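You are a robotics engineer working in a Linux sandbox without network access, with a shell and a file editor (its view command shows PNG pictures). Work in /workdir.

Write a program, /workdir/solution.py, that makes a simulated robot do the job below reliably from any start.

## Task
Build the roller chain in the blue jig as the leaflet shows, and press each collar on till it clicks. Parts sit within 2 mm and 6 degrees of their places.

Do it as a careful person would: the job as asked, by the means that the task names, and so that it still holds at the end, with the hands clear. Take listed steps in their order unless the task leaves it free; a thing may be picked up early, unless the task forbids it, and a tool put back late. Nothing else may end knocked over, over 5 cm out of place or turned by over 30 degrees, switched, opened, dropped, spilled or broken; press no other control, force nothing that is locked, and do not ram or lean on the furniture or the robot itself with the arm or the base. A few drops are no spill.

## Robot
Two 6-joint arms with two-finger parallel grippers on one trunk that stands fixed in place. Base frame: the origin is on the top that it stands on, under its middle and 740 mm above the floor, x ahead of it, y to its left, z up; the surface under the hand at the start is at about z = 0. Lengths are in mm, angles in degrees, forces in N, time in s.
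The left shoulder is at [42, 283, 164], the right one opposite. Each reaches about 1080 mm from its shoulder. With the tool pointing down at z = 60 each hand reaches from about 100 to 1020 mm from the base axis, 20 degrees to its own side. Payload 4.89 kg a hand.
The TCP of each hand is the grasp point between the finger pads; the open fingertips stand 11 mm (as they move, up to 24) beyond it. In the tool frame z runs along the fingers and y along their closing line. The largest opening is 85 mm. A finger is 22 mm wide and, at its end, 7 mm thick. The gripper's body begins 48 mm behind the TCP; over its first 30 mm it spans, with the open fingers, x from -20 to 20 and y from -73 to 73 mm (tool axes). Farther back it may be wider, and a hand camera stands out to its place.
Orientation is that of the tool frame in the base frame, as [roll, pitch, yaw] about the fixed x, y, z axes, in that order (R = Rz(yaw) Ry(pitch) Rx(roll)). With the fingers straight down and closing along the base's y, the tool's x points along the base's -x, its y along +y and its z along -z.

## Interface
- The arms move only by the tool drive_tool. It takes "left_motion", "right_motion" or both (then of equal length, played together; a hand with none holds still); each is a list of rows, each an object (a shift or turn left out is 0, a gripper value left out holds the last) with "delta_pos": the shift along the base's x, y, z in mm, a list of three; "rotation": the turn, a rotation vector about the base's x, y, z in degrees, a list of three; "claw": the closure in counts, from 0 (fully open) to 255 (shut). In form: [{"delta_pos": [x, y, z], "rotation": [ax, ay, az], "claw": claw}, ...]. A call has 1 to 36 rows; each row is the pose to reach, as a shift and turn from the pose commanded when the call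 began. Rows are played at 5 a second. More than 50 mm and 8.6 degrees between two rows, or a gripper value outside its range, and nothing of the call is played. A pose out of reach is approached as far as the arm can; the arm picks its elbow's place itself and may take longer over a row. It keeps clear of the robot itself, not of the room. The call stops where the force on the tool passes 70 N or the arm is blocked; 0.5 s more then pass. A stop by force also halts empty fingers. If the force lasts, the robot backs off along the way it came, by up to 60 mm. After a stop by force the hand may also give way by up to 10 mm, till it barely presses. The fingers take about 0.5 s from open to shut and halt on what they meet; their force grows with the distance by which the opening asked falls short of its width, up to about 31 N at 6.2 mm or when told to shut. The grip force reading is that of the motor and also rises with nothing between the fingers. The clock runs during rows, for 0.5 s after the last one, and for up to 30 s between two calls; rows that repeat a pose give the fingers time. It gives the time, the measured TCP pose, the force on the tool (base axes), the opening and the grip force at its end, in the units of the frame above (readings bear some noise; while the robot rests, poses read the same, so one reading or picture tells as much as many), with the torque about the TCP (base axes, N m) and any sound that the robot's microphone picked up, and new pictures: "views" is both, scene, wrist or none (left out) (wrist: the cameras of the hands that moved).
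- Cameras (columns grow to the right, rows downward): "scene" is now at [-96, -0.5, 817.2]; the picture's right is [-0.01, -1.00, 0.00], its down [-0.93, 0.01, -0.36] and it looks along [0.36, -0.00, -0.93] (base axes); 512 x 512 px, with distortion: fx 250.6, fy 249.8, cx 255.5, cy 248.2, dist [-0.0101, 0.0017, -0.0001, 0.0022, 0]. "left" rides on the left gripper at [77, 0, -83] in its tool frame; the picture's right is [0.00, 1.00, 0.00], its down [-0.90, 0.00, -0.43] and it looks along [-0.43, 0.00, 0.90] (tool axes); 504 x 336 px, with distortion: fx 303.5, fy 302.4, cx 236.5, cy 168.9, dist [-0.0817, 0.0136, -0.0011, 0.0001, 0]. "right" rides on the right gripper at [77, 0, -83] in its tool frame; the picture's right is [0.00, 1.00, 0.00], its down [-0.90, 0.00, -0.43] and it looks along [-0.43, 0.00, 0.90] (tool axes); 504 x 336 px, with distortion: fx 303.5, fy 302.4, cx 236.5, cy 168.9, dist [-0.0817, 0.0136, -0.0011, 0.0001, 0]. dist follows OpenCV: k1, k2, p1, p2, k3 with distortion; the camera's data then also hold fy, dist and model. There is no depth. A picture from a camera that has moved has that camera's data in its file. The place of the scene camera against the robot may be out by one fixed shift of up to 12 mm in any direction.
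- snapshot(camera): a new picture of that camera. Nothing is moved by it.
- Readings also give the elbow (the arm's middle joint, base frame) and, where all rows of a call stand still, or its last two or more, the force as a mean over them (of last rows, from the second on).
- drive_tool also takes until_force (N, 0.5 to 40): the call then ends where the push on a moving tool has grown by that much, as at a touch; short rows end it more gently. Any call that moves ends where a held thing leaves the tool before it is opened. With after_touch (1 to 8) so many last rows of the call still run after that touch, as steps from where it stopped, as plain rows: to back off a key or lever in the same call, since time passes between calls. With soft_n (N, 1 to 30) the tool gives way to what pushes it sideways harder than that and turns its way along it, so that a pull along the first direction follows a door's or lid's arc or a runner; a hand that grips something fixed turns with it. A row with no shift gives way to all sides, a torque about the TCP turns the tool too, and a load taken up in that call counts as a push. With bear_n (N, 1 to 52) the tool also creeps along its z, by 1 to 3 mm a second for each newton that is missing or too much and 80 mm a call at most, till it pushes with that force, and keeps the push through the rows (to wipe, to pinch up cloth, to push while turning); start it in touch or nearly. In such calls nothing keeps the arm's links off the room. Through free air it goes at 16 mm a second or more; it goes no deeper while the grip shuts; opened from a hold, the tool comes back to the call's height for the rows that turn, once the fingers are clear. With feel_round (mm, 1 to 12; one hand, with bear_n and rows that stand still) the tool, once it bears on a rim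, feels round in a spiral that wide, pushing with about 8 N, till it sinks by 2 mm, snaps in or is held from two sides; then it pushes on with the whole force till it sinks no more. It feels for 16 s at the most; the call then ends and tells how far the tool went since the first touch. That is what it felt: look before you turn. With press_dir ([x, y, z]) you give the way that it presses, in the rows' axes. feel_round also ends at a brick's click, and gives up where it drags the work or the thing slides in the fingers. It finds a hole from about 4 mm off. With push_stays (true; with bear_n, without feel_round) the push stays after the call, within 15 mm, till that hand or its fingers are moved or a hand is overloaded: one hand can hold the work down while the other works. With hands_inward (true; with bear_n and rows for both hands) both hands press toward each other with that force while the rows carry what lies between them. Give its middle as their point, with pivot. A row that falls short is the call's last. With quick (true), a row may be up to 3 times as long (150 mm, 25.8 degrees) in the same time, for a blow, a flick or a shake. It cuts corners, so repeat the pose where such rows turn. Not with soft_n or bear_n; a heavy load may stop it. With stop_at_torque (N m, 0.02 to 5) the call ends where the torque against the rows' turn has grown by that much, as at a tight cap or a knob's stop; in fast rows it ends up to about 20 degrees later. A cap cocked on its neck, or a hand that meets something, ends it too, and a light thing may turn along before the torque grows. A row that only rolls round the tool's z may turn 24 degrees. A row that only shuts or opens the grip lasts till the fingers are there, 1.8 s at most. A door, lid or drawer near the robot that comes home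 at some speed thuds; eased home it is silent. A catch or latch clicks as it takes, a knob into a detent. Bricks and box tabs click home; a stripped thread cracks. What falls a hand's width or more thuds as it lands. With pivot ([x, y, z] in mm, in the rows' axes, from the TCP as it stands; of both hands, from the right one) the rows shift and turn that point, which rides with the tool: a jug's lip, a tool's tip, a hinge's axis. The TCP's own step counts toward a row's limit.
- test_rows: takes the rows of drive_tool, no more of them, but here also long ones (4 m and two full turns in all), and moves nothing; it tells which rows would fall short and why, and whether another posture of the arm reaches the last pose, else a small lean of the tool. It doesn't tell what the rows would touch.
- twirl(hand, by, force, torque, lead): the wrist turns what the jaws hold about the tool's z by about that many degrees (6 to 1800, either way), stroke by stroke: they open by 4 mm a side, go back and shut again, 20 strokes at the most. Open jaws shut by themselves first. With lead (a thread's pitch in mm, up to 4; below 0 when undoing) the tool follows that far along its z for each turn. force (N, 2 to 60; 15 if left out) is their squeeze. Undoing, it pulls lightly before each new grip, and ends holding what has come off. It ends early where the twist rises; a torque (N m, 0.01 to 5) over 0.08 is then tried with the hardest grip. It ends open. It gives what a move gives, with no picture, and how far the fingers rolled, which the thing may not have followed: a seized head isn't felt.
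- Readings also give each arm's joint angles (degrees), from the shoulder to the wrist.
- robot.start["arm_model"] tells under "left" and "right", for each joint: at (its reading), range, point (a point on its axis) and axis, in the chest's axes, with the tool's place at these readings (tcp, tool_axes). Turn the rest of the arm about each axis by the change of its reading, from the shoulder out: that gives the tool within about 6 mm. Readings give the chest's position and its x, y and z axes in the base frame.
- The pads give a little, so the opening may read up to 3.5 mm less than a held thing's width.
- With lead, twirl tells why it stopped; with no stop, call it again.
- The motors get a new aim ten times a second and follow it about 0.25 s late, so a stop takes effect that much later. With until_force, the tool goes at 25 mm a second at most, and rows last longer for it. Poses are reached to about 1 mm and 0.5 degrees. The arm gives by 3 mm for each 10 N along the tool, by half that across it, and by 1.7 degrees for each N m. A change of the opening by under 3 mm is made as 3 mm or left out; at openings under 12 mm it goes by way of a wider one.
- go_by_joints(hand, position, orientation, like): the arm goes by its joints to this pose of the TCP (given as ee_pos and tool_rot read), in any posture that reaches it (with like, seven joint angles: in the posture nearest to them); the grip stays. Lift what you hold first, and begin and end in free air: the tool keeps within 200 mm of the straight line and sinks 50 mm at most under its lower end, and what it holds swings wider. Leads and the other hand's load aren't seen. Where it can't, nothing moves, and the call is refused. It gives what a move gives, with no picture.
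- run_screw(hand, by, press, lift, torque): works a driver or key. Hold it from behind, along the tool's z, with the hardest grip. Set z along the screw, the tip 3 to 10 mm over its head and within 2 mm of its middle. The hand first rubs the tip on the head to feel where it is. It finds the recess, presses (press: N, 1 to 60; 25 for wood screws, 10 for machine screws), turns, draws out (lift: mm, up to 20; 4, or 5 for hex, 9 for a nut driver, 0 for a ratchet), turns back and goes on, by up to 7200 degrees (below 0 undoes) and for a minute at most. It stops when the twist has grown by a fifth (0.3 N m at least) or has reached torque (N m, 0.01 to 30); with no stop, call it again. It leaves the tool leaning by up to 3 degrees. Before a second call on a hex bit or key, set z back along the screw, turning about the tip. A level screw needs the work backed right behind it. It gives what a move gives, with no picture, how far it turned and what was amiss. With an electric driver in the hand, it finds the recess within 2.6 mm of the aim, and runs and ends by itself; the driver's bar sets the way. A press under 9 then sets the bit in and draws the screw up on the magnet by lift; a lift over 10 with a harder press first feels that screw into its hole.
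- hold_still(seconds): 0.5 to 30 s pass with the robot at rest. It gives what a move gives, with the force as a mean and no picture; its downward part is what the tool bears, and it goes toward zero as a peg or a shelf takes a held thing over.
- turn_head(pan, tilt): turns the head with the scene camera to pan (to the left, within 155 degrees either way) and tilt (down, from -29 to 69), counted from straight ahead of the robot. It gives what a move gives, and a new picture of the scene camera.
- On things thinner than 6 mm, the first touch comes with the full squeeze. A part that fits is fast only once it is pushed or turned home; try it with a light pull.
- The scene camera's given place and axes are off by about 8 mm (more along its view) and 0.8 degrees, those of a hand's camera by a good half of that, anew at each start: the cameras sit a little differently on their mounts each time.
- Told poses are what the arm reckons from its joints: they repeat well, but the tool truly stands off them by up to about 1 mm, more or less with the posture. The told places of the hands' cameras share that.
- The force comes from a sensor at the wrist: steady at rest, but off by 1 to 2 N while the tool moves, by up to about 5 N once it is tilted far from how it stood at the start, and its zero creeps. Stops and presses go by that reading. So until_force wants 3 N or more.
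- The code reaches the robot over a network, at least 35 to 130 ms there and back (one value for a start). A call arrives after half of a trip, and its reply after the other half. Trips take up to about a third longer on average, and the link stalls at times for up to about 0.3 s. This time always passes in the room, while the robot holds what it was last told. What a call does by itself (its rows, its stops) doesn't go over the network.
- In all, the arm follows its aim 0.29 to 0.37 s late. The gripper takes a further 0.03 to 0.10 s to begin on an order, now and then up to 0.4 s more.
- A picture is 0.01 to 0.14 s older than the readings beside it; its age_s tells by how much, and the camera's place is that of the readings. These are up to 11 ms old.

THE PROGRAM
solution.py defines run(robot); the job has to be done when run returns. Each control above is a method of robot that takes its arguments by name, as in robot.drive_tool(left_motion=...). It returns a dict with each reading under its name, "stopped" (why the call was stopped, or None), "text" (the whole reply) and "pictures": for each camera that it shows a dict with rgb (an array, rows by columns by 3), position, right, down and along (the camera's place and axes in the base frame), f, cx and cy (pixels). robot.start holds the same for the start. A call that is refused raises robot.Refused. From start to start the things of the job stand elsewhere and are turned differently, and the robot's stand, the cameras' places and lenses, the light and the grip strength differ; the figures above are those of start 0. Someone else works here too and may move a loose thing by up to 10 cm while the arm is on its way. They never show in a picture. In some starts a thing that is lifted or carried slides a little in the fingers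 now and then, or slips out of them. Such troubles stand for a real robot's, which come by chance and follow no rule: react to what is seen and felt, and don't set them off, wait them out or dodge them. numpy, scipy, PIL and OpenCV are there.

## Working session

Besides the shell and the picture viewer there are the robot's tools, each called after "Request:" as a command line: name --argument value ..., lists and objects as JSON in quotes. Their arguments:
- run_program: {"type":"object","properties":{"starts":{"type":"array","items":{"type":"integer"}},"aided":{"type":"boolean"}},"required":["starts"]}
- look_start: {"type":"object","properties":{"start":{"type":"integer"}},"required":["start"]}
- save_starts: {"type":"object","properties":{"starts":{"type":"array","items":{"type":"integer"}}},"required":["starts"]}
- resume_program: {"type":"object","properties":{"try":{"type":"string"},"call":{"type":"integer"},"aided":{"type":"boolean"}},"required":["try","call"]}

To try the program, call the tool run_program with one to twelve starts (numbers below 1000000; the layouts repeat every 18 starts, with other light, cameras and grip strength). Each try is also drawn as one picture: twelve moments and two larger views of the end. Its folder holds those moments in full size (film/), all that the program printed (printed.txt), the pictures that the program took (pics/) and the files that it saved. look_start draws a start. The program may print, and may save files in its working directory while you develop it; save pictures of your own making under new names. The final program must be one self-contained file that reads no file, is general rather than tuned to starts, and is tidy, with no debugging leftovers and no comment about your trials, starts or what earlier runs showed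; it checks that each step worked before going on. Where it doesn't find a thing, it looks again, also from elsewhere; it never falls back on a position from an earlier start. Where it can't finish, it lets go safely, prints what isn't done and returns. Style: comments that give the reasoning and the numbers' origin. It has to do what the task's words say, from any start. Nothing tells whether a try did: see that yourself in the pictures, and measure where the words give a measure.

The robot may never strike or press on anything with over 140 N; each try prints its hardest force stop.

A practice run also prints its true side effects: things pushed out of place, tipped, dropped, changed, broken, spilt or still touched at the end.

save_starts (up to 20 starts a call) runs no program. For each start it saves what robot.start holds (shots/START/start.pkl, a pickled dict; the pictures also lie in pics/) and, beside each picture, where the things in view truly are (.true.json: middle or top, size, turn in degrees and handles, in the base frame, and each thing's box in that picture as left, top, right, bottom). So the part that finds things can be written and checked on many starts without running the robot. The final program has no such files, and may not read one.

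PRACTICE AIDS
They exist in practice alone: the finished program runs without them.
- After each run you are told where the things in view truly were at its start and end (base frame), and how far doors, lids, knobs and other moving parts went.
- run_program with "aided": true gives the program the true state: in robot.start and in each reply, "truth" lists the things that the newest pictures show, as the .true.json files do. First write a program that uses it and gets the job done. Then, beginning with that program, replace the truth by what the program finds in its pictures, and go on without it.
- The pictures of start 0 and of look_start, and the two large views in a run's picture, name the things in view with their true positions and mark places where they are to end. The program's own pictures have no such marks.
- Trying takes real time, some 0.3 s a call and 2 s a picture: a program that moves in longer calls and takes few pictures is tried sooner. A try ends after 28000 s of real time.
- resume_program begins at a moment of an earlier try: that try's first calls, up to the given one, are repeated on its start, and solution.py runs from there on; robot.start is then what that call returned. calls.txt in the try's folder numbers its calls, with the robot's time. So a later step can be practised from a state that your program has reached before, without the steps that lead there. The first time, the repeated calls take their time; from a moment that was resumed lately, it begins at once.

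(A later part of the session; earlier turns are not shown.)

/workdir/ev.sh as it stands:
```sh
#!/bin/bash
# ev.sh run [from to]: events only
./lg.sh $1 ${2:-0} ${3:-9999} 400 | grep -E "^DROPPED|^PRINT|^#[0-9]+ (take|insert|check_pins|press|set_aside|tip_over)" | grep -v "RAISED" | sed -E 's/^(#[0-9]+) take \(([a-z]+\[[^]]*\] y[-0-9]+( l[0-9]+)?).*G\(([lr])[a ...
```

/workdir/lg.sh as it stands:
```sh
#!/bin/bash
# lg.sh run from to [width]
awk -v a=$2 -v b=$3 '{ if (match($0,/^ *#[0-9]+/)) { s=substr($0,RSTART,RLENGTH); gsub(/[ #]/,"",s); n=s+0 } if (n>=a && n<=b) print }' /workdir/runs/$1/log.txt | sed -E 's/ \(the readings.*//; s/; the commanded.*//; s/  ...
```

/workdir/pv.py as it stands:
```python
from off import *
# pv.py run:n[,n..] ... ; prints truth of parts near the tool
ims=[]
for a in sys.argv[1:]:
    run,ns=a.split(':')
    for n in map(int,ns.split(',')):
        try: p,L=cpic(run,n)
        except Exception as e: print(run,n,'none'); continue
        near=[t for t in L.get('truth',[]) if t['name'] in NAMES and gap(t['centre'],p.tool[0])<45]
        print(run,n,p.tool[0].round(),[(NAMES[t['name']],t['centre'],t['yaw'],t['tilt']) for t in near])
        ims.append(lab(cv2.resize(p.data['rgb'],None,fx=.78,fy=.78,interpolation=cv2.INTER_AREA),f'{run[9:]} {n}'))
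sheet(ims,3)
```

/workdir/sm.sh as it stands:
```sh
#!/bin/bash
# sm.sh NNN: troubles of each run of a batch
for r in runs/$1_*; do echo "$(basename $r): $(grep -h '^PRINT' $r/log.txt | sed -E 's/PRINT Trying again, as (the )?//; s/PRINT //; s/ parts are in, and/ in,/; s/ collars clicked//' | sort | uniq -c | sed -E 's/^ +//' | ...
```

Request:
run_program --starts '[131,132,133,134,135,136,137,138,139,140,141,142]' --aided true

```text
start 131: the program ran to its end; ended at 1062 s after 376 calls; force stops 0; side effects: none; picture: runs/040_start131/film.png
truly, at the start (base frame, mm): chain pin middle [202.0, -115.0, 22.0], turned 179.0 degrees; chain pin middle [165.0, -142.0, 22.0], turned 142.0 degrees; outer plate middle [275.0, -406.0, 18.0], turned -100.0 degrees; chain pin middle [472.0, 61.0, 22.0], turned -54.0 degrees; outer plate middle [318.0, -414.0, 18.0], turned -100.0 degrees; chain pin middle [197.0, 100.0, 22.0], turned -127.0 degrees; outer plate middle [361.0, -421.0, 18.0], turned -100.0 degrees; roller link middle [350.0, 11.0, 10.0], turned 154.0 degrees; roller link middle [68.0, -83.0, 10.0], turned -129.0 degrees; roller link middle [373.0, -147.0, 10.0], turned -10.0 degrees; collar middle [269.0, -129.0, 19.0], turned -68.0 degrees; collar middle [263.0, -216.0, 19.0], turned -137.0 degrees; collar middle [344.0, 176.0, 5.0], turned 141.0 degrees; collar middle [334.0, -196.0, 5.0], turned -134.0 degrees; leaflet middle [550.0, -198.0, 133.0], turned -88.0 degrees; plate rest middle [296.0, -410.0, 8.0], turned -100.0 degrees
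truly, at the end (base frame, mm): outer plate middle [266.0, -90.0, 40.0], turned -90.0 degrees; outer plate middle [266.0, -190.0, 40.0], turned -90.0 degrees; chain pin middle [265.0, -65.0, 32.0], turned -56.0 degrees; outer plate middle [266.0, -90.0, 16.0], turned 90.0 degrees; chain pin middle [265.0, -115.0, 32.0], turned -124.0 degrees; outer plate middle [266.0, -190.0, 16.0], turned -90.0 degrees; roller link middle [266.0, -140.0, 28.0], turned 90.0 degrees; roller link middle [266.0, -40.0, 28.0], turned -90.0 degrees; roller link middle [265.0, -240.0, 28.0], turned -90.0 degrees; collar middle [265.0, -215.0, 47.0], turned -70.0 degrees; collar middle [265.0, -115.0, 47.0], turned -135.0 degrees; collar middle [265.0, -65.0, 47.0], turned 137.0 degrees; collar middle [265.0, -165.0, 47.0], turned -134.0 degrees
#376 The chain is built, and every collar clicked.
time 1061.8 calls 376

start 132: the program ran to its end; ended at 1507 s after 368 calls; force stops 0; side effects: none; picture: runs/040_start132/film.png
truly, at the start (base frame, mm): outer plate middle [229.0, -350.0, 18.0], turned -94.0 degrees; outer plate middle [273.0, -353.0, 18.0], turned -94.0 degrees; outer plate middle [317.0, -357.0, 18.0], turned -94.0 degrees; roller link middle [369.0, -6.0, 10.0], turned -84.0 degrees; roller link middle [383.0, -242.0, 10.0], turned 94.0 degrees; roller link middle [316.0, -241.0, 10.0], turned -107.0 degrees; collar middle [463.0, 210.0, 5.0], turned 70.0 degrees; leaflet middle [576.0, -107.0, 133.0], turned -76.0 degrees; plate rest middle [251.0, -352.0, 8.0], turned -94.0 degrees; white pin board middle [315.0, 155.0, 9.0], turned -90.0 degrees; sanding pad middle [375.0, 335.0, 13.0]
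truly, at the end (base frame, mm): chain pin middle [265.0, -115.0, 32.0], turned -36.0 degrees; outer plate middle [265.0, -140.0, 40.0], turned -90.0 degrees; chain pin middle [265.0, -165.0, 32.0], turned -52.0 degrees; outer plate middle [266.0, -140.0, 16.0], turned -90.0 degrees; outer plate middle [298.0, -237.0, 10.0], turned -91.0 degrees; outer plate middle [265.0, -40.0, 16.0], turned -90.0 degrees; roller link middle [265.0, -190.0, 28.0], turned -90.0 degrees; roller link middle [265.0, -90.0, 28.0], turned 90.0 degrees; roller link middle [265.0, 10.0, 28.0], turned -90.0 degrees; collar middle [463.0, 210.0, 5.0], turned 70.0 degrees; collar middle [204.0, 232.0, 5.0], turned 72.0 degrees; collar middle [180.0, -93.0, 5.0], turned -113.0 degrees; collar middle [148.0, -37.0, 5.0], turned 67.0 degrees
#365 Giving up, as no plate was found.
#368 Not done: 1 plate(s) not put in, 4 collar(s) not put in.
time 1506.8 calls 368

start 133: the program ran to its end; ended at 733 s after 252 calls; force stops 0; side effects: none; picture: runs/040_start133/film.png
truly, at the start (base frame, mm): outer plate middle [350.0, -298.0, 18.0], turned -72.0 degrees; outer plate middle [392.0, -285.0, 18.0], turned -72.0 degrees; outer plate middle [434.0, -271.0, 18.0], turned -72.0 degrees; outer plate middle [475.0, -257.0, 18.0], turned -72.0 degrees; roller link middle [100.0, 49.0, 10.0], turned -7.0 degrees; roller link middle [361.0, 89.0, 10.0], turned -170.0 degrees; roller link middle [164.0, -32.0, 10.0], turned -41.0 degrees; collar middle [421.0, 255.0, 5.0], turned -148.0 degrees; leaflet middle [568.0, 37.0, 133.0], turned -90.0 degrees; leaflet middle [629.0, 520.0, 133.0], turned -90.0 degrees; case lid middle [375.0, 505.0, 17.0], turned -90.0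 degrees; sanding pad middle [375.0, 385.0, 13.0]; plate rest middle [413.0, -278.0, 8.0], turned -72.0 degrees; dish middle [268.0, 390.0, 8.0], turned -90.0 degrees; white pin board middle [315.0, 205.0, 9.0], turned -90.0 degrees
truly, at the end (base frame, mm): chain pin middle [265.0, 34.0, 32.0], turned 13.0 degrees; outer plate middle [265.0, -90.0, 16.0], turned -90.0 degrees; outer plate middle [265.0, -91.0, 40.0], turned -90.0 degrees; outer plate middle [265.0, 10.0, 16.0], turned -90.0 degrees; outer plate middle [266.0, 9.0, 40.0], turned -90.0 degrees; roller link middle [265.0, 60.0, 28.0], turned 91.0 degrees; roller link middle [265.0, -140.0, 28.0], turned -90.0 degrees; roller link middle [265.0, -41.0, 28.0], turned -90.0 degrees; collar middle [266.0, 34.0, 47.0], turned 15.0 degrees; collar middle [265.0, -15.0, 47.0], turned -148.0 degrees; collar middle [265.0, -65.0, 47.0], turned -146.0 degrees; collar middle [265.0, -115.0, 47.0], turned -146.0 degrees
#252 The chain is built, and every collar clicked.
time 733.4 calls 252

start 134: the program ran to its end; ended at 916 s after 312 calls; force stops 0; side effects: none; picture: runs/040_start134/film.png
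truly, at the start (base frame, mm): outer plate middle [246.0, -360.0, 18.0], turned -63.0 degrees; outer plate middle [285.0, -340.0, 18.0], turned -63.0 degrees; outer plate middle [324.0, -320.0, 18.0], turned -63.0 degrees; outer plate middle [364.0, -300.0, 18.0], turned -63.0 degrees; roller link middle [501.0, 233.0, 10.0], turned 77.0 degrees; roller link middle [365.0, -39.0, 10.0], turned 79.0 degrees; roller link middle [187.0, 0.0, 10.0], turned -112.0 degrees; leaflet middle [585.0, -53.0, 133.0], turned -86.0 degrees; white pin board middle [315.0, 205.0, 9.0], turned -90.0 degrees; sanding pad middle [375.0, 385.0, 13.0]; leaflet middle [628.0, 520.0, 133.0], turned -90.0 degrees; dish middle [268.0, 390.0, 8.0], turned -90.0 degrees
truly, at the end (base frame, mm): chain pin middle [265.0, 35.0, 32.0], turned 83.0 degrees; outer plate middle [265.0, 10.0, 16.0], turned -90.0 degrees; outer plate middle [265.0, -90.0, 16.0], turned -90.0 degrees; chain pin middle [265.0, -65.0, 32.0], turned -142.0 degrees; outer plate middle [265.0, -91.0, 40.0], turned -90.0 degrees; chain pin middle [265.0, -15.0, 32.0], turned 84.0 degrees; outer plate middle [265.0, 10.0, 40.0], turned -90.0 degrees; roller link middle [265.0, -41.0, 28.0], turned 90.0 degrees; roller link middle [265.0, 60.0, 28.0], turned 90.0 degrees; roller link middle [265.0, -140.0, 28.0], turned -90.0 degrees; collar middle [265.0, -65.0, 47.0], turned 128.0 degrees; collar middle [265.0, -15.0, 47.0], turned -132.0 degrees; collar middle [265.0, -115.0, 47.0], turned 7.0 degrees; collar middle [265.0, 35.0, 47.0], turned -5.0 degrees
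#312 The chain is built, and every collar clicked.
time 916.3 calls 312

start 135: the program ran to its end; ended at 936 s after 307 calls; force stops 0; side effects: none; picture: runs/040_start135/film.png
truly, at the start (base frame, mm): outer plate middle [259.0, -285.0, 18.0], turned -90.0 degrees; outer plate middle [303.0, -285.0, 18.0], turned -90.0 degrees; outer plate middle [347.0, -285.0, 18.0], turned -90.0 degrees; outer plate middle [391.0, -285.0, 18.0], turned -90.0 degrees; roller link middle [366.0, -158.0, 10.0], turned 1.0 degrees; roller link middle [297.0, -398.0, 10.0], turned 145.0 degrees; roller link middle [189.0, -285.0, 10.0], turned 51.0 degrees; leaflet middle [570.0, -87.0, 133.0], turned -79.0 degrees; plate rest middle [325.0, -285.0, 8.0], turned -90.0 degrees; white pin board middle [315.0, 205.0, 9.0], turned -90.0 degrees
truly, at the end (base frame, mm): chain pin middle [265.0, -65.0, 32.0], turned 77.0 degrees; outer plate middle [265.0, 10.0, 40.0], turned -90.0 degrees; chain pin middle [265.0, 35.0, 32.0], turned 65.0 degrees; outer plate middle [265.0, -90.0, 16.0], turned -90.0 degrees; chain pin middle [265.0, -15.0, 32.0], turned -14.0 degrees; outer plate middle [265.0, 10.0, 16.0], turned -90.0 degrees; outer plate middle [265.0, -90.0, 40.0], turned -90.0 degrees; roller link middle [265.0, -40.0, 28.0], turned 90.0 degrees; roller link middle [265.0, -140.0, 28.0], turned 89.0 degrees; roller link middle [265.0, 60.0, 28.0], turned 90.0 degrees; collar middle [265.0, -65.0, 47.0], turned 45.0 degrees; collar middle [265.0, -15.0, 47.0], turned -77.0 degrees; collar middle [265.0, 35.0, 47.0], turned 73.0 degrees; collar middle [265.0, -115.0, 47.0], turned 77.0 degrees
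#307 The chain is built, and every collar clicked.
time 935.7 calls 307

start 136: the program ran to its end; ended at 659 s after 239 calls; force stops 0; side effects: none; picture: runs/040_start136/film.png
truly, at the start (base frame, mm): chain pin middle [372.0, -32.0, 22.0], turned -43.0 degrees; chain pin middle [324.0, -76.0, 22.0], turned -143.0 degrees; outer plate middle [268.0, -416.0, 18.0], turned -75.0 degrees; chain pin middle [170.0, 192.0, 22.0], turned -96.0 degrees; outer plate middle [310.0, -405.0, 18.0], turned -75.0 degrees; chain pin middle [129.0, 32.0, 22.0], turned -16.0 degrees; outer plate middle [353.0, -393.0, 18.0], turned -75.0 degrees; roller link middle [328.0, -162.0, 10.0], turned 78.0 degrees; roller link middle [79.0, -89.0, 10.0], turned -139.0 degrees; roller link middle [402.0, -226.0, 10.0], turned 121.0 degrees; collar middle [165.0, 94.0, 5.0], turned 11.0 degrees; collar middle [393.0, -94.0, 5.0], turned -178.0 degrees; collar middle [258.0, -239.0, 19.0], turned 70.0 degrees; leaflet middle [586.0, -139.0, 133.0], turned -88.0 degrees; white pin board middle [315.0, 105.0, 9.0], turned -90.0 degrees; plate rest middle [289.0, -410.0, 8.0], turned -75.0 degrees
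truly, at the end (base frame, mm): chain pin middle [265.0, -165.0, 32.0], turned -43.0 degrees; outer plate middle [265.0, -90.0, 40.0], turned -90.0 degrees; chain pin middle [265.0, -215.0, 32.0], turned -143.0 degrees; outer plate middle [265.0, -190.0, 40.0], turned -90.0 degrees; chain pin middle [265.0, -65.0, 32.0], turned -104.0 degrees; outer plate middle [265.0, -90.0, 16.0], turned -90.0 degrees; chain pin middle [265.0, -115.0, 32.0], turned -2.0 degrees; outer plate middle [265.0, -190.0, 16.0], turned -90.0 degrees; roller link middle [265.0, -140.0, 28.0], turned 90.0 degrees; roller link middle [265.0, -40.0, 28.0], turned -89.0 degrees; roller link middle [265.0, -240.0, 28.0], turned 90.0 degrees; collar middle [265.0, -65.0, 47.0], turned 11.0 degrees; collar middle [265.0, -115.0, 47.0], turned -163.0 degrees; collar middle [265.0, -215.0, 47.0], turned 106.0 degrees; collar middle [265.0, -165.0, 47.0], turned 156.0 degrees
#239 The chain is built, and every collar clicked.
time 658.5 calls 239

start 137: the program ran to its end; ended at 1717 s after 500 calls; force stops 1, the hardest at 70 N; side effects: none; picture: runs/040_start137/film.png
truly, at the start (base frame, mm): chain pin middle [317.0, -145.0, 22.0], turned -41.0 degrees; outer plate middle [244.0, -561.0, 18.0], turned -71.0 degrees; outer plate middle [286.0, -546.0, 18.0], turned -71.0 degrees; outer plate middle [327.0, -532.0, 18.0], turned -71.0 degrees; chain pin middle [498.0, 12.0, 22.0], turned 93.0 degrees; outer plate middle [369.0, -517.0, 18.0], turned -71.0 degrees; roller link middle [365.0, -224.0, 10.0], turned -161.0 degrees; roller link middle [44.0, -132.0, 10.0], turned -142.0 degrees; roller link middle [170.0, -356.0, 10.0], turned -90.0 degrees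; collar middle [263.0, -155.0, 19.0], turned 116.0 degrees; white pin board middle [315.0, 5.0, 9.0], turned -90.0 degrees; plate rest middle [306.0, -539.0, 8.0], turned -71.0 degrees; leaflet middle [556.0, -291.0, 133.0], turned -86.0 degrees; sanding pad middle [375.0, 185.0, 13.0]; dish middle [268.0, 190.0, 8.0], turned -90.0 degrees
truly, at the end (base frame, mm): chain pin middle [266.0, -315.0, 32.0], turned -42.0 degrees; outer plate middle [265.0, -190.0, 40.0], turned -90.0 degrees; chain pin middle [265.0, -215.0, 32.0], turned 105.0 degrees; outer plate middle [265.0, -190.0, 16.0], turned -90.0 degrees; outer plate middle [266.0, -290.0, 16.0], turned -90.0 degrees; chain pin middle [266.0, -265.0, 32.0], turned 108.0 degrees; outer plate middle [266.0, -290.0, 40.0], turned -90.0 degrees; roller link middle [265.0, -340.0, 28.0], turned -91.0 degrees; roller link middle [265.0, -240.0, 28.0], turned -90.0 degrees; roller link middle [265.0, -140.0, 28.0], turned 90.0 degrees; collar middle [116.0, -228.0, 5.0], turned -38.0 degrees; collar middle [180.0, -148.0, 5.0], turned 110.0 degrees; collar middle [266.0, -315.0, 47.0], turned -143.0 degrees
#498 Giving up, as a collar couldn't be put in.
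#500 Not done: 3 collar(s) not put in.
time 1717.0 calls 500

start 138: the program ran to its end; ended at 847 s after 293 calls; force stops 0; side effects: none; picture: runs/040_start138/film.png
truly, at the start (base frame, mm): chain pin middle [322.0, -120.0, 22.0], turned -129.0 degrees; chain pin middle [415.0, 125.0, 22.0], turned -79.0 degrees; outer plate middle [207.0, -303.0, 18.0], turned -100.0 degrees; chain pin middle [263.0, 78.0, 22.0], turned 54.0 degrees; outer plate middle [251.0, -310.0, 18.0], turned -100.0 degrees; chain pin middle [300.0, 20.0, 22.0], turned 22.0 degrees; outer plate middle [294.0, -317.0, 18.0], turned -100.0 degrees; roller link middle [162.0, -25.0, 10.0], turned 16.0 degrees; roller link middle [392.0, -188.0, 10.0], turned 98.0 degrees; roller link middle [198.0, 62.0, 10.0], turned -173.0 degrees; collar middle [377.0, -92.0, 5.0], turned -106.0 degrees; leaflet middle [575.0, -91.0, 133.0], turned -85.0 degrees; plate rest middle [229.0, -306.0, 8.0], turned -100.0 degrees; white pin board middle [315.0, 155.0, 9.0], turned -90.0 degrees
truly, at the end (base frame, mm): chain pin middle [265.0, -115.0, 32.0], turned -129.0 degrees; outer plate middle [266.0, -40.0, 40.0], turned -90.0 degrees; chain pin middle [265.0, -65.0, 32.0], turned -79.0 degrees; outer plate middle [265.0, -140.0, 16.0], turned -90.0 degrees; chain pin middle [265.0, -15.0, 32.0], turned 55.0 degrees; outer plate middle [265.0, -140.0, 40.0], turned -90.0 degrees; chain pin middle [265.0, -165.0, 32.0], turned 22.0 degrees; outer plate middle [266.0, -40.0, 16.0], turned -90.0 degrees; roller link middle [265.0, -90.0, 28.0], turned 90.0 degrees; roller link middle [265.0, 10.0, 28.0], turned 91.0 degrees; roller link middle [265.0, -190.0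, 28.0], turned -90.0 degrees; collar middle [265.0, -15.0, 47.0], turned -152.0 degrees; collar middle [265.0, -165.0, 47.0], turned 67.0 degrees; collar middle [265.0, -115.0, 47.0], turned -89.0 degrees; collar middle [265.0, -65.0, 47.0], turned -106.0 degrees
#293 The chain is built, and every collar clicked.
time 846.9 calls 293

start 139: the program ran to its end; ended at 854 s after 270 calls; force stops 0; side effects: none; picture: runs/040_start139/film.png
truly, at the start (base frame, mm): outer plate middle [209.0, -299.0, 18.0], turned -76.0 degrees; outer plate middle [251.0, -288.0, 18.0], turned -76.0 degrees; outer plate middle [294.0, -277.0, 18.0], turned -76.0 degrees; outer plate middle [336.0, -266.0, 18.0], turned -76.0 degrees; roller link middle [138.0, -29.0, 10.0], turned 177.0 degrees; roller link middle [339.0, -60.0, 10.0], turned -30.0 degrees; roller link middle [109.0, -119.0, 10.0], turned 166.0 degrees; leaflet middle [512.0, -124.0, 133.0], turned -88.0 degrees; leaflet middle [579.0, 520.0, 133.0], turned -90.0 degrees; sanding pad middle [325.0, 385.0, 13.0]; plate rest middle [272.0, -282.0, 8.0], turned -76.0 degrees; case lid middle [325.0, 505.0, 17.0], turned -90.0 degrees; white pin board middle [263.0, 192.0, 9.0], turned -88.0 degrees
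truly, at the end (base frame, mm): chain pin middle [215.0, 35.0, 32.0], turned -16.0 degrees; outer plate middle [215.0, 10.0, 40.0], turned -90.0 degrees; outer plate middle [215.0, -91.0, 40.0], turned -90.0 degrees; outer plate middle [215.0, -90.0, 16.0], turned -90.0 degrees; outer plate middle [215.0, 10.0, 16.0], turned -90.0 degrees; roller link middle [215.0, 60.0, 28.0], turned -90.0 degrees; roller link middle [215.0, -41.0, 28.0], turned -90.0 degrees; roller link middle [215.0, -140.0, 28.0], turned 90.0 degrees; collar middle [215.0, 35.0, 47.0], turned 17.0 degrees; collar middle [215.0, -15.0, 47.0], turned -9.0 degrees; collar middle [215.0, -115.0, 47.0], turned 133.0 degrees; collar middle [215.0, -65.0, 47.0], turned -19.0 degrees
#270 The chain is built, and every collar clicked.
time 854.1 calls 270

start 140: the program ran to its end; ended at 1391 s after 300 calls; force stops 0; side effects: none; picture: runs/040_start140/film.png
truly, at the start (base frame, mm): outer plate middle [189.0, -304.0, 18.0], turned -100.0 degrees; outer plate middle [232.0, -312.0, 18.0], turned -100.0 degrees; outer plate middle [275.0, -320.0, 18.0], turned -100.0 degrees; roller link middle [364.0, -193.0, 10.0], turned -118.0 degrees; roller link middle [362.0, -75.0, 10.0], turned 157.0 degrees; roller link middle [515.0, -308.0, 10.0], turned -178.0 degrees; collar middle [392.0, -24.0, 5.0], turned -162.0 degrees; leaflet middle [571.0, 18.0, 133.0], turned -81.0 degrees; plate rest middle [211.0, -308.0, 8.0], turned -100.0 degrees; white pin board middle [315.0, 205.0, 9.0], turned -90.0 degrees; sanding pad middle [375.0, 385.0, 13.0]; leaflet middle [629.0, 520.0, 133.0], turned -90.0 degrees
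truly, at the end (base frame, mm): chain pin middle [265.0, -15.0, 32.0], turned -169.0 degrees; chain pin middle [265.0, -65.0, 32.0], turned 117.0 degrees; outer plate middle [189.0, -304.0, 18.0], turned -100.0 degrees; chain pin middle [176.0, -93.0, 6.0], turned -101.0 degrees; outer plate middle [232.0, -312.0, 18.0], turned -100.0 degrees; chain pin middle [265.0, -115.0, 32.0], turned -102.0 degrees; outer plate middle [275.0, -320.0, 18.0], turned -100.0 degrees; roller link middle [364.0, -193.0, 10.0], turned -118.0 degrees; roller link middle [362.0, -75.0, 10.0], turned 157.0 degrees; roller link middle [515.0, -308.0, 10.0], turned -178.0 degrees; collar middle [392.0, -24.0, 5.0], turned -162.0 degrees; collar middle [345.0, 37.0, 5.0], turned 175.0 degrees
#298 Giving up, as no pin was found.
#300 Not done: 1 pin(s) not put in, 4 plate(s) not put in, 3 link(s) not put in, 4 collar(s) not put in.
time 1391.2 calls 300

start 141: the program ran to its end; ended at 827 s after 294 calls; force stops 0; side effects: none; picture: runs/040_start141/film.png
truly, at the start (base frame, mm): chain pin middle [354.0, -27.0, 22.0], turned 25.0 degrees; outer plate middle [255.0, -378.0, 18.0], turned -124.0 degrees; chain pin middle [368.0, 79.0, 22.0], turned -41.0 degrees; outer plate middle [292.0, -402.0, 18.0], turned -124.0 degrees; chain pin middle [309.0, 220.0, 22.0], turned -53.0 degrees; outer plate middle [328.0, -427.0, 18.0], turned -124.0 degrees; roller link middle [341.0, -189.0, 10.0], turned 92.0 degrees; roller link middle [405.0, -145.0, 10.0], turned -111.0 degrees; roller link middle [151.0, -203.0, 10.0], turned -2.0 degrees; collar middle [407.0, -67.0, 5.0], turned -132.0 degrees; collar middle [359.0, -61.0, 5.0], turned -99.0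 degrees; leaflet middle [564.0, -8.0, 133.0], turned -92.0 degrees; white pin board middle [315.0, 155.0, 9.0], turned -90.0 degrees; plate rest middle [274.0, -390.0, 8.0], turned -124.0 degrees; sanding pad middle [375.0, 335.0, 13.0]
truly, at the end (base frame, mm): chain pin middle [265.0, -65.0, 32.0], turned 27.0 degrees; outer plate middle [265.0, -140.0, 40.0], turned -90.0 degrees; outer plate middle [265.0, -40.0, 16.0], turned -90.0 degrees; chain pin middle [265.0, -115.0, 32.0], turned -40.0 degrees; outer plate middle [265.0, -40.0, 40.0], turned -90.0 degrees; chain pin middle [265.0, -15.0, 32.0], turned -54.0 degrees; outer plate middle [265.0, -140.0, 16.0], turned -90.0 degrees; roller link middle [265.0, -90.0, 28.0], turned 90.0 degrees; roller link middle [265.0, -190.0, 28.0], turned -90.0 degrees; roller link middle [265.0, 10.0, 28.0], turned 90.0 degrees; collar middle [265.0, -65.0, 47.0], turned -132.0 degrees; collar middle [265.0, -115.0, 47.0], turned 129.0 degrees; collar middle [265.0, -15.0, 47.0], turned 109.0 degrees; collar middle [265.0, -165.0, 47.0], turned -100.0 degrees
#294 The chain is built, and every collar clicked.
time 826.9 calls 294

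start 142: the program ran to its end; ended at 759 s after 267 calls; force stops 0; side effects: none; picture: runs/040_start142/film.png
truly, at the start (base frame, mm): chain pin middle [380.0, 60.0, 22.0], turned 6.0 degrees; outer plate middle [258.0, -365.0, 18.0], turned -61.0 degrees; chain pin middle [154.0, 65.0, 22.0], turned -7.0 degrees; outer plate middle [296.0, -344.0, 18.0], turned -61.0 degrees; chain pin middle [338.0, 87.0, 22.0], turned 96.0 degrees; outer plate middle [335.0, -322.0, 18.0], turned -61.0 degrees; chain pin middle [100.0, 72.0, 22.0], turned -20.0 degrees; outer plate middle [373.0, -301.0, 18.0], turned -61.0 degrees; roller link middle [158.0, -200.0, 10.0], turned 40.0 degrees; roller link middle [177.0, -105.0, 10.0], turned -63.0 degrees; roller link middle [473.0, -333.0, 10.0], turned -125.0 degrees; collar middle [436.0, 270.0, 5.0], turned -89.0 degrees; collar middle [206.0, 34.0, 5.0], turned 67.0 degrees; collar middle [72.0, 178.0, 5.0], turned 26.0 degrees; leaflet middle [559.0, -13.0, 133.0], turned -90.0 degrees; plate rest middle [316.0, -333.0, 8.0], turned -61.0 degrees
truly, at the end (base frame, mm): outer plate middle [266.0, 10.0, 40.0], turned -90.0 degrees; outer plate middle [265.0, -90.0, 40.0], turned -90.0 degrees; outer plate middle [265.0, 10.0, 16.0], turned -90.0 degrees; chain pin middle [265.0, 35.0, 32.0], turned -21.0 degrees; outer plate middle [265.0, -90.0, 16.0], turned -90.0 degrees; roller link middle [265.0, -40.0, 28.0], turned 90.0 degrees; roller link middle [265.0, 60.0, 28.0], turned -90.0 degrees; roller link middle [265.0, -140.0, 28.0], turned -90.0 degrees; collar middle [265.0, -15.0, 47.0], turned -89.0 degrees; collar middle [265.0, -65.0, 47.0], turned 52.0 degrees;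 collar middle [265.0, 35.0, 47.0], turned 66.0 degrees; collar middle [265.0, -115.0, 47.0], turned 36.0 degrees
#267 The chain is built, and every collar clicked.
time 759.4 calls 267
```

```bash
cd /workdir; ./sm.sh 040; ./ev.sh 040_start140 | head -40; ./ev.sh 040_start132 | tail -22
```

```text
040_start131: 1 The chain is built, and every collar clicked.;1 link isn't on its seat.;5 part slipped out of the fingers.;1 pin wouldn't go on to its seat.;1 plate isn't on its seat.; aside 8
040_start132: 1 Giving up, as no plate was found.;1 Not done: 1 plate(s) not put in, 4 collar(s) not put in.;5 part slipped out of the fingers.;1 plate isn't on its seat.;2 plate isn't where it was.; aside 3
040_start133: 1 The chain is built, and every collar clicked.;1 fingers closed to 0 mm, not 18.;1 link isn't where it was.;3 part slipped out of the fingers.; aside 1
040_start134: 1 The chain is built, and every collar clicked.;1 collar isn't where it was.;1 fingers closed to 0 mm, not 17.;4 part slipped out of the fingers.;1 plate isn't on its seat.; aside 5
040_start135: 1 The chain is built, and every collar clicked.;2 collar isn't on its seat.;2 part slipped out of the fingers.;1 pin isn't on its seat.; aside 4
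040_start136: 1 The chain is built, and every collar clicked.;3 part slipped out of the fingers.; aside 1
040_start137: 1 Giving up, as a collar couldn't be put in.;1 Not done: 3 collar(s) not put in.;1 collar had to be pushed free.;1 collar isn't on its seat.;1 link has slid in the fingers.;9 part slipped out of the fingers.;1 pin isn't on its seat.;1 plate had to be pushed free.;2 plate isn't on its seat.;1 stopped in row 2 (right hand): the force on the tool passed its limit at 70 N (the readings are from after the stop); the commanded pose is now the measured one.;27 there is no room to take the collar.; aside 9
040_start138: 1 The chain is built, and every collar clicked.;5 part slipped out of the fingers.;1 plate isn't on its seat.; aside 3
040_start139: 1 The chain is built, and every collar clicked.;3 part slipped out of the fingers.; aside 2
040_start140: 1 Giving up, as no pin was found.;1 Not done: 1 pin(s) not put in, 4 plate(s) not put in, 3 link(s) not put in, 4 collar(s) not put in.;4 part slipped out of the fingers.;1 pin isn't on its seat.;5 pin isn't where it was.; aside 2
040_start141: 1 The chain is built, and every collar clicked.;2 fingers closed to 0 mm, not 18.;1 link isn't where it was.;1 part slipped out of the fingers.;1 plate isn't on its seat.;1 stopped in row 3 (left hand): the held thing left the tool; the commanded pose is now the measured one.; aside 4
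040_start142: 1 The chain is built, and every collar clicked.;3 part slipped out of the fingers.;2 pin isn't on its seat.; aside 1
#31 take collar[254.7, -131.8, 8.5] y0 r 255, -15 o25.0 c23 rough
DROPPED collar [([195, -23, 5], -25, 0), ([120, -37, 5], -30, 0)]
  ! the part slipped out of the fingers.
#35 check_pins
#40 take pin[201.4, 65.2, 22.1] y-0 r 270, 0 o24.0 c0 E
#46 IN pin -75
#51 take pin[91.2, 192, 22.2] y-0 r 270, 0 o24.0 c0 E
DROPPED pin [([212, 55, 6], 87, 95), ([179, -54, 22], -72, 0), ([265, -115, 32], -102, 0)]
  ! the part slipped out of the fingers.
#61 take pin[212.9, 53.4, 5.5] y92 l95 r 179.9, -35 o19.0 c5 rough
DROPPED pin [([214, 54, 6], 87, 95)]
  ! the part slipped out of the fingers.
#67 check_pins
#72 take pin[414.8, 248.3, 22.2] y-0 r 180, 0 o24.0 c0 E
#78 IN pin -25
#87 take pin[178.7, -55.2, 22.2] y-0 l 0, 0 o24.0 c0 E
DROPPED pin [([214, 54, 6], 87, 95), ([265, -65, 32], 117, 0), ([212, 3, 6], -103, 95), ([265, -115, 32], -102, 0)]
  ! the pin isn't on its seat.
#98 take pin[215.1, 54.8, 5.5] y91 l95 l 0.3, 50 o19.0 c35 rough
#103 set_aside
#108 take pin[213.3, 2.1, 5.5] y-108 l95 l 342, 20 o14.0 c162 rough
#112 set_aside
#114 check_pins
#119 take pin[164.7, 99.7, 22.2] y-0 l 345, 0 o24.0 c0 E
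#125 IN pin 25
      5   ! the pin isn't where it was.
#292 take pin[178, -94.5, 5.5] y-107 l95 r 341.9, -35 o19.0 c112 rough
DROPPED pin [([265, -65, 32], 117, 0), ([176, -93, 6], -101, 95)]
  ! the part slipped out of the fingers.
#298 check_pins
PRINT Giving up, as no pin was found.
PRINT Not done: 1 pin(s) not put in, 4 plate(s) not put in, 3 link(s) not put in, 4 collar(s) not put in.
#175 take plate[299.9, -309.1, 32.2] y86 l 87.1, -11.3 o31 c80 rough
#179 set_aside
#184 take plate[420, -364.4, 2.2] y87 l 86.8, -0 o31 c0 E
#190 IN plate 50
#195 take link[369.3, -6.1, 10.2] y96 l 96, -0 o31 c0 E
#201 IN link -100
#206 take link[382.6, -242.1, 10.1] y-86 l 94.2, -0 o31 c0 E
#212 IN link 0
#217 take link[315.9, -241.4, 10.2] y74 l -16.7, 0 o85 c103 rough
  ! the part slipped out of the fingers.
#230 take link[393.4, -286.4, 10.1] y-114 l -113.8, -0 o31 c0 E
#236 IN link 100
      2   ! the plate isn't where it was.
#256 take plate[184.3, -346.5, 18.2] y-94 l -94.2, -25 o33.0 c135 rough
#260 set_aside
#265 take plate[148.1, -220, 2.2] y-94 l -92.7, -0 o31 c0 E
#271 IN plate -50
#298 take plate[296.4, -211.9, 6.6] y-89 l40 l 183.8, -41.6 o85 c149 rough
  ! the part slipped out of the fingers.
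#330 check_pins
PRINT Giving up, as no plate was found.
PRINT Not done: 1 plate(s) not put in, 4 collar(s) not put in.
```

```bash
cd /workdir && ./ev.sh 040_start137 | tail -75 | cut -c1-150
```

```text
#97 IN pin -25
#102 take pin[92.5, -43.5, 22.2] y0 l 300, 0 o24.0 c9 E
#108 IN pin 25
#113 take pin[202.7, -201, 5.5] y-111 l95 l 337.1, -35 o19.0 c124 rough
#118 set_aside
#123 take pin[116.2, -163.7, 22.2] y-93 l 0, 0 o24.0 c0 E
#129 IN pin 75
#137 take plate[326.6, -533.2, 18.2] y-71 r 289.1, -0 o31 c80 rough
DROPPED plate [([328, -529, 18], -70, 0), ([369, -517, 18], -71, 0)]
  ! the part slipped out of the fingers.
  ! stopped in row 2 (right hand): the force on the tool passed its limit at 70 N
#154 take plate[327.6, -530.4, 18.2] y-71 r 109.5, -0 o31 c83 rough
#158 set_aside
#166 take plate[388.2, -387.7, 2.2] y109 l -70.9, -0 o31 c0 E
#172 IN plate -50
#181 take plate[368.2, -518.1, 18.2] y109 r 109, -0 o31 c0 E
  ! the part slipped out of the fingers.
#189 take plate[309.2, -371.8, 2.2] y75 r -15.2, 5 o85 c32 rough
#193 set_aside
#195 check_pins
#200 take plate[388, -387.7, 2.2] y-105 r -105, -0 o31 c0 E
DROPPED plate [([265, -290, 16], -90, 0), ([387, -384, 2], -113, 0)]
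  ! the part slipped out of the fingers.
#206 check_pins
#211 take plate[285.2, -547.8, 18.2] y-71 r -71, -0 o31 c11 E
#217 IN plate 50
#225 take link[364.7, -225.4, 10.2] y19 l 18.9, -0 o31 c1 E
  ! the link has slid in the fingers.
#231 set_aside
#236 take link[372, -116.3, 10.2] y90 l 90, -0 o31 c0 E
#242 IN link -100
#247 take link[44.1, -132.3, 10.2] y-142 l 37.8, 5 o31 c16 E
#253 IN link 0
#258 take link[169.8, -357, 10.1] y89 l 89.7, 38 o33.0 c159 rough
#262 set_aside
#267 take link[164.1, -67.7, 10.2] y-90 l 90.1, 0 o31 c0 E
  ! the part slipped out of the fingers.
#270 check_pins
#275 take link[137.1, -67.3, 11.9] y86 l90 l -3.8, 50 o85 c120 rough
  ! the part slipped out of the fingers.
#284 take link[59.3, -183.9, 10.2] y-32 l -32.4, -0 o31 c1 E
#290 IN link 100
#296 take plate[386.3, -384.9, 2.2] y-113 l 67.2, -0 o31 c0 E
DROPPED plate [([265, -290, 16], -90, 0), ([323, -308, 2], -90, 180)]
  ! the plate isn't on its seat.
#302 check_pins
#307 take plate[322.1, -308.7, 2.2] y-90 l 0, 0 o85 c103 rough
#311 set_aside
#316 take plate[371.9, -211.1, 2.2] y-90 l -90.1, -0 o31 c0 E
DROPPED plate [([265, -290, 16], -90, 0)]
  ! the plate isn't on its seat.
#322 check_pins
#327 take plate[352, -227.2, 2.2] y92 l -88.4, -0 o31 c0 E
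#333 IN plate -50
#342 take plate[244, -561.4, 18.2] y109 r -70.9, 5 o33.0 c115 rough
#346 set_aside
#351 take plate[387.9, -387.8, 2.2] y-71 r -72.5, -0 o31 c0 E
  ! the part slipped out of the fingers.
#354 check_pins
  ! the plate had to be pushed free.
#370 take plate[388.1, -396.6, 2.2] y107 r 109.7, -0 o31 c0 E
#376 IN plate 50
#381 take collar[186.9, -152.9, 8.5] y0 r 90, 0 o27.0 c8 E
DROPPED collar [([356, -308, 5], -173, 0)]
  ! the collar isn't on its seat.
#386 check_pins
#391 take collar[358.3, -314.6, 8.5] y0 r 120, 0 o27.0 c8 E
#397 IN collar -75
#400 press
#405 take collar[174.4, -213.2, 8.5] y0 r 90, 8 o25.0 c96 rough
#409 set_aside
  ! the collar had to be pushed free.
     27   ! there is no room to take the collar.
PRINT Giving up, as a collar couldn't be put in.
PRINT Not done: 3 collar(s) not put in.
```

```bash
cd /workdir && ./lg.sh 040_start140 125 300 200 | grep -v '^   #' | grep -v '^PRINT' | cut -c1-190 | head -50; ./lg.sh 040_start137 134 146 230;  ./lg.sh 040_start137 400 440 200 | grep -v '^   #' | head -24
```

```text
#125 sits (pin[25, 0, 32.3] y0 s1.00) -> True
#125 insert (pin[25, 0, 32.3] y0 s1.00) -> None
#125 handiest ((pin[180.1, -92.9, 5.5] y-108 l95 s0.95), pin[75, 0, 32.3] y0 s1.00) -> pin[180.1, -92.9, 5.5] y-108 l95 s0.95
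#130 look_at (pin[180.1, -92.9, 5.5] y-108 l95 s0.95, G(right [168.6, -89.1, 27, 341.8, -35] o19.0 c135 rough), 190) -> (pic, pin[178.9, -94.2, 5.5] y-108 l95 s0.87)
#131 look_at (pin[178.9, -94.2, 5.5] y-108 l95 s0.87, G(right [167.3, -90.5, 27, 342.4, -35] o19.0 c118 rough), 90.00) -> (pic, None)
#131 measure  -> pin[178.8, -94, 5.5] y-109 l95 s0.41
#131 take (pin[180.1, -92.9, 5.5] y-108 l95 s0.95, pin[75, 0, 32.3] y0 s1.00) RAISED Trouble("the pin isn't where it was")
#133 handiest ((pin[178.2, -93.5, 5.5] y-109 l95 s0.98), pin[75, 0, 32.3] y0 s1.00) -> pin[178.2, -93.5, 5.5] y-109 l95 s0.98
#134 look_at (pin[178.2, -93.5, 5.5] y-109 l95 s0.98, G(right [166.6, -89.6, 27, 341.3, -35] o19.0 c118 rough), 190) -> (pic, None)
#134 take (pin[178.2, -93.5, 5.5] y-109 l95 s0.98, pin[75, 0, 32.3] y0 s1.00) RAISED Trouble("the pin isn't where it was")
#177 handiest ((pin[179.6, -93.3, 5.5] y-108 l95 s1.00, pin[359.2, -69.6, 22.2] y0 s0.76), pin[75, 0, 32.3] y0 s1.00) -> pin[359.2, -69.6, 22.2] y0 s0.76
#178 look_at (pin[359.2, -69.6, 22.2] y0 s0.76, G(left [359.2, -69.6, 48.3, 315, 0] o24.0 c0 E), 190) -> (pic, None)
#178 take (pin[359.2, -69.6, 22.2] y0 s0.76, pin[75, 0, 32.3] y0 s1.00) RAISED Trouble("the pin isn't where it was")
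#200 handiest ((pin[509.7, -304.6, 22.2] y0 s0.87, pin[178.9, -91.9, 5.5] y-109 l95 s0.95), pin[75, 0, 32.3] y0 s1.00) -> pin[509.7, -304.6, 22.2] y0 s0.87
#201 look_at (pin[509.7, -304.6, 22.2] y0 s0.87, G(right [509.7, -304.6, 48.3, 0, 0] o24.0 c0 E), 190) -> (pic, None)
#201 take (pin[509.7, -304.6, 22.2] y0 s0.87, pin[75, 0, 32.3] y0 s1.00) RAISED Trouble("the pin isn't where it was")
#277 handiest ((pin[178.3, -93.9, 5.5] y-109 l95 s0.87), pin[75, 0, 32.3] y0 s1.00) -> pin[178.3, -93.9, 5.5] y-109 l95 s0.87
#279 look_at (pin[178.3, -93.9, 5.5] y-109 l95 s0.87, G(right [166.7, -90, 27, 341.5, -35] o19.0 c118 rough), 190) -> (pic, None)
#279 take (pin[178.3, -93.9, 5.5] y-109 l95 s0.87, pin[75, 0, 32.3] y0 s1.00) RAISED Trouble("the pin isn't where it was")
#285 handiest ((pin[178, -94.5, 5.5] y-107 l95 s0.86), pin[75, 0, 32.3] y0 s1.00) -> pin[178, -94.5, 5.5] y-107 l95 s0.86
#288 look_at (pin[178, -94.5, 5.5] y-107 l95 s0.86, G(right [166.3, -90.9, 27, 342.6, -35] o19.0 c129 rough), 190) -> (pic, pin[179.7, -94.1, 5.5] y-108 l95 s0.79)
#289 look_at (pin[179.7, -94.1, 5.5] y-108 l95 s0.79, G(right [168.1, -90.3, 27, 341.8, -35] o19.0 c112 rough), 90.00) -> (pic, None)
#289 measure  -> pin[178.7, -93.9, 5.5] y-108 l95 s0.72
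#292 take (pin[178, -94.5, 5.5] y-107 l95 s0.86, pin[75, 0, 32.3] y0 s1.00) -> pin[2.2, 0, 24.2] y-90 l121 s0.72 G(right [167.1, -90.1, 27, 341.9, -35] o19.0 c112 rough)
DROPPED pin [([265, -65, 32], 117, 0), ([176, -93, 6], -101, 95)]
#294 set_aside () RAISED Slipped('the part slipped out of the fingers')
#296 sits (pin[-75, 0, 32.3] y0 s1.00) -> True
#297 sits (pin[-25, 0, 32.3] y0 s1.00) -> True
#298 sits (pin[25, 0, 32.3] y0 s1.00) -> True
#298 check_pins () -> None
   #134 t438 r n5 [327.2, -532.4, 90.1] y-71 w31.7   PIC
#134 look_at (plate[327.1, -532.8, 18.2] y-71 s0.95, G(right [327.1, -532.8, 39.8, -70.9, -0] o31 c80 rough), 90.00) -> (pic, plate[327.2, -532.6, 18.2] y109 s0.89)
#134 measure  -> plate[327.1, -532.7, 18.2] y109 s0.88
   #135 t442 r n3 [327.3, -532.7, 59.2] y-71 w31.7
   #136 t444 r n7 [327.3, -533, 39.3] y-71 w31.7 F[0.4, 0.7, 1.3] TOUCH
   #137 t446 r n4 [327.2, -532.8, 40.1] y-71 w18.4
#137 take (plate[326.6, -533.2, 18.2] y-71 s0.97, plate[-50, 0, 16.2] y0 s1.00) -> plate[0.2, 0, 21.9] y-0 l180 s0.88 G(right [327.1, -532.7, 39.8, 289.1, -0] o31 c80 rough)
DROPPED plate [([328, -529, 18], -70, 0), ([369, -517, 18], -71, 0)]
   #139 t450 r n13 [363.7, -445.7, 92.2] y-71 w0.0  TOUCH PIC
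#139 set_aside () RAISED Slipped('the part slipped out of the fingers')
PRINT Trying again, as the part slipped out of the fingers.
   #140 t452 r n3 [363.7, -445.7, 92.2] y-71 w0.0
   #141 t454 r n5 [330.2, -420, 220.1] y-90 w85.3   PIC
#141 handiest ((plate[243.7, -561.6, 18.2] y109 s0.97, plate[368.6, -518.3, 18.2] y109 s0.96, plate[327.4, -529.9, 18.2] y109 s0.95, plate[285.3, -547.1, 18.2] y109 s0.94), plate[-50, 0, 16.2] y0 s1.00) -> plate[368.6, -518.3, 18.
   #142 t459 r n5 [368.4, -518.5, 189.7] y-71 w31.3   PIC
#142 look_at (plate[368.6, -518.3, 18.2] y109 s0.96, G(right [368.6, -518.3, 39.8, 289, -0] o31 c82 rough), 190) -> (pic, plate[368.7, -518.9, 18.2] y109 s0.95)
   #143 t464 r n5 [368.7, -519.1, 89.8] y-71 w31.3   PIC
#143 look_at (plate[368.7, -518.9, 18.2] y109 s0.95, G(right [368.7, -518.9, 39.8, 289.1, -0] o31 c81 rough), 90.00) -> (pic, plate[368.6, -518.2, 18.2] y-71 s0.90)
#143 measure  -> plate[368.7, -518.4, 18.2] y-71 s0.87
   #144 t469 r n3 [368.4, -518.9, 58.8] y-71 w31.3
   #145 t471 r n7 [368.9, -519.2, 39.5] y-71 w31.3 F[0, 0.7, 1.2] TOUCH
   #146 t472 r n4 [368.6, -518.8, 40.3] y-71 w21.6  TOUCH  stopped in row 2 (right hand): the force on the tool passed its limit at 70 N
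#400 press (collar[-75, 0, 46.9] y0 s1.00) -> None
#400 handiest ((collar[118.2, -229.5, 8.5] y0 s1.00, collar[174.4, -213.2, 8.5] y0 s1.00, collar[320.1, -494.8, 8.5] y0 s0.89, collar[344.6, -485.3, 8.5] y0 s0.84), collar[-25, 0, 46.9] y0 s1.00) -> c
#401 look_at (collar[174.4, -213.2, 8.5] y0 s1.00, G(right [174.4, -204.4, 31.4, 90, 8] o25.0 c97 rough), 190) -> (pic, collar[174.6, -214.1, 8.5] y0 s1.00)
#402 look_at (collar[174.6, -214.1, 8.5] y0 s1.00, G(right [174.6, -205.2, 31.4, 90, 8] o25.0 c96 rough), 90.00) -> (pic, collar[174.2, -214.6, 8.5] y0 s1.00)
#402 measure  -> collar[174.2, -212.5, 4.5] y0 s1.00
#405 take (collar[174.4, -213.2, 8.5] y0 s1.00, collar[-25, 0, 46.9] y0 s1.00) -> collar[4.9, 0, 24.4] y-90 l172 s1.00 G(right [174.2, -203.6, 27.4, 90, 8] o25.0 c96 rough)
#409 set_aside () -> None
#409 handiest ((collar[254.9, -284.5, 8.5] y0 s1.00), None) -> collar[254.9, -284.5, 8.5] y0 s1.00
#410 look_at (collar[254.9, -284.5, 8.5] y0 s1.00, G(right [257.2, -276, 31.4, 75, 8] o25.0 c62 rough), 190) -> (pic, collar[250.4, -282.2, 8.5] y0 s1.00)
#411 look_at (collar[250.4, -282.2, 8.5] y0 s1.00, G(right [252.7, -273.7, 31.4, 75, 8] o25.0 c62 rough), 90.00) -> (pic, collar[251.3, -280.2, 8.5] y0 s1.00)
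#411 measure  -> collar[249.3, -284.5, 18.5] y0 s0.69
#416 nudge (collar[249.3, -284.5, 18.5] y0 s0.69) -> None
#416 take (collar[254.9, -284.5, 8.5] y0 s1.00, None) RAISED Trouble('the collar had to be pushed free')
PRINT Trying again, as the collar had to be pushed free.
#417 handiest ((collar[257.1, -289, 18.5] y0 s0.69), None) -> collar[257.1, -289, 18.5] y0 s0.69
#418 look_at (collar[257.1, -289, 18.5] y0 s0.69, G(right [265.6, -286.8, 41.4, 15, 8] o25.0 c61 rough), 190) -> (pic, collar[255.3, -284.7, 8.5] y0 s1.00)
#419 look_at (collar[255.3, -284.7, 8.5] y0 s1.00, G(right [263.8, -282.4, 31.4, 15, 8] o25.0 c61 rough), 90.00) -> (pic, collar[256.8, -284.6, 8.5] y0 s1.00)
#419 measure  -> collar[255.2, -284.5, 8.4] y96 l90 s0.57
#419 nudge (collar[255.2, -284.5, 8.4] y96 l90 s0.57) RAISED Trouble('there is no room to take the collar')
#419 take (collar[257.1, -289, 18.5] y0 s0.69, None) RAISED Trouble('there is no room to take the collar')
PRINT Trying again, as there is no room to take the collar.
#420 handiest ((collar[255.2, -284.5, 8.4] y96 l90 s0.57), None) -> collar[255.2, -284.5, 8.4] y96 l90 s0.57
#421 look_at (collar[255.2, -284.5, 8.4] y96 l90 s0.57, G(right [266.9, -283.2, 24.8, 6.3, 50] o28.0 c46 rough), 190) -> (pic, collar[255.5, -285.8, 8.5] y0 s1.00)
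#422 look_at (collar[255.5, -285.8, 8.5] y0 s1.00, G(right [264.4, -285.8, 31.4, 0, 8] o25.0 c61 rough), 90.00) -> (pic, collar[256.8, -285.5, 8.5] y0 s1.00)
```

```bash
cd /workdir && python3 pv.py 040_start140:130,131,134,279 040_start137:143,409,410,411,419 040_start132:300,331; ls runs/040_start132/c*.pkl | tail -70 | xargs -n1 basename | tr '\n' ' '; ./lg.sh 040_start132 271 301 200 | grep -v '^   #'
```

```text
040_start140 130 [180. -23. 190.] [('collar', [195.0, -23.0, 5.0], -25.0, 0)]
040_start140 131 [179. -95.  90.] [('pin', [178.0, -92.0, 6.0], -102.0, 95)]
040_start140 134 [158. -48. 149.] [('collar', [195.0, -23.0, 5.0], -25.0, 0)]
040_start140 279 [133. -94. 151.] []
040_start137 143 [ 369. -519.   90.] [('plate', [328.0, -529.0, 18.0], -70.0, 0), ('plate', [369.0, -517.0, 18.0], -71.0, 0)]
040_start137 409 none
040_start137 410 [ 255. -284.  190.] [('pin', [265.0, -315.0, 32.0], -42.0, 0), ('plate', [265.0, -290.0, 16.0], -90.0, 0), ('pin', [265.0, -265.0, 32.0], 108.0, 0), ('plate', [265.0, -290.0, 40.0], -90.0, 180), ('collar', [250.0, -284.0, 21.0], 107.0, 19), ('collar', [265.0, -315.0, 47.0], -142.0, 0)]
040_start137 411 [ 251. -282.   90.] [('pin', [265.0, -315.0, 32.0], -42.0, 0), ('plate', [265.0, -290.0, 16.0], -90.0, 0), ('pin', [265.0, -265.0, 32.0], 108.0, 0), ('plate', [265.0, -290.0, 40.0], -90.0, 180), ('link', [265.0, -240.0, 28.0], -90.0, 0), ('collar', [250.0, -284.0, 21.0], 107.0, 19), ('collar', [265.0, -315.0, 47.0], -142.0, 0)]
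040_start137 419 [ 256. -285.   90.] [('pin', [266.0, -315.0, 32.0], -42.0, 0), ('plate', [266.0, -290.0, 16.0], -90.0, 0), ('pin', [266.0, -265.0, 32.0], 108.0, 1), ('plate', [266.0, -290.0, 40.0], -90.0, 180), ('collar', [251.0, -285.0, 23.0], 90.0, 90), ('collar', [266.0, -315.0, 47.0], -143.0, 0)]
040_start132 300 none
040_start132 331 [ 330. -140.  220.] []
c283.pkl c284.pkl c285.pkl c286.pkl c287.pkl c288.pkl c289.pkl c290.pkl c291.pkl c292.pkl c293.pkl c294.pkl c295.pkl c301.pkl c302.pkl c303.pkl c304.pkl c305.pkl c306.pkl c307.pkl c308.pkl c309.pkl c310.pkl c311.pkl c312.pkl c313.pkl c314.pkl c315.pkl c316.pkl c317.pkl c318.pkl c319.pkl c320.pkl c321.pkl c322.pkl c323.pkl c324.pkl c325.pkl c326.pkl c327.pkl c328.pkl c329.pkl c330.pkl c331.pkl c332.pkl c333.pkl c334.pkl c336.pkl c337.pkl c338.pkl c339.pkl c340.pkl c341.pkl c342.pkl c343.pkl c344.pkl c348.pkl c349.pkl c350.pkl c351.pkl c352.pkl c353.pkl c354.pkl c355.pkl c356.pkl c358.pkl c359.pkl c364.pkl c365.pkl cal.pkl #271 sits (plate[-50, 0, 40.4] y0 s1.00) -> True
#271 insert (plate[-50, 0, 40.4] y0 s1.00) -> None
#293 handiest ((plate[296.4, -211.9, 6.6] y-89 l40 s0.90), plate[50, 0, 40.4] y0 s1.00) -> plate[296.4, -211.9, 6.6] y-89 l40 s0.90
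#294 look_at (plate[296.4, -211.9, 6.6] y-89 l40 s0.90, G(left [299.6, -211.9, 21, 180.9, -44.6] o85 c122 rough), 190) -> (pic, plate[300, -210, 9.8] y90 l12 s0.91)
#295 look_at (plate[300, -210, 9.8] y90 l12 s0.91, G(left [303.6, -210, 23.9, 179.8, 17.3] o85 c115 rough), 90.00) -> (pic, plate[299.2, -210.3, 9] y-91 l9 s0.85)
#295 measure  -> plate[299.8, -209.8, 10.1] y-86 l8 s0.66
#298 take (plate[296.4, -211.9, 6.6] y-89 l40 s0.90, plate[50, 0, 40.4] y0 s1.00) -> plate[5.6, 0, 25] y90 l142 s0.66 G(left [302.1, -209.6, 21, 183.8, -41.6] o85 c149 rough)
#299 set_aside () RAISED Slipped('the part slipped out of the fingers')
PRINT Trying again, as the part slipped out of the fingers.
```

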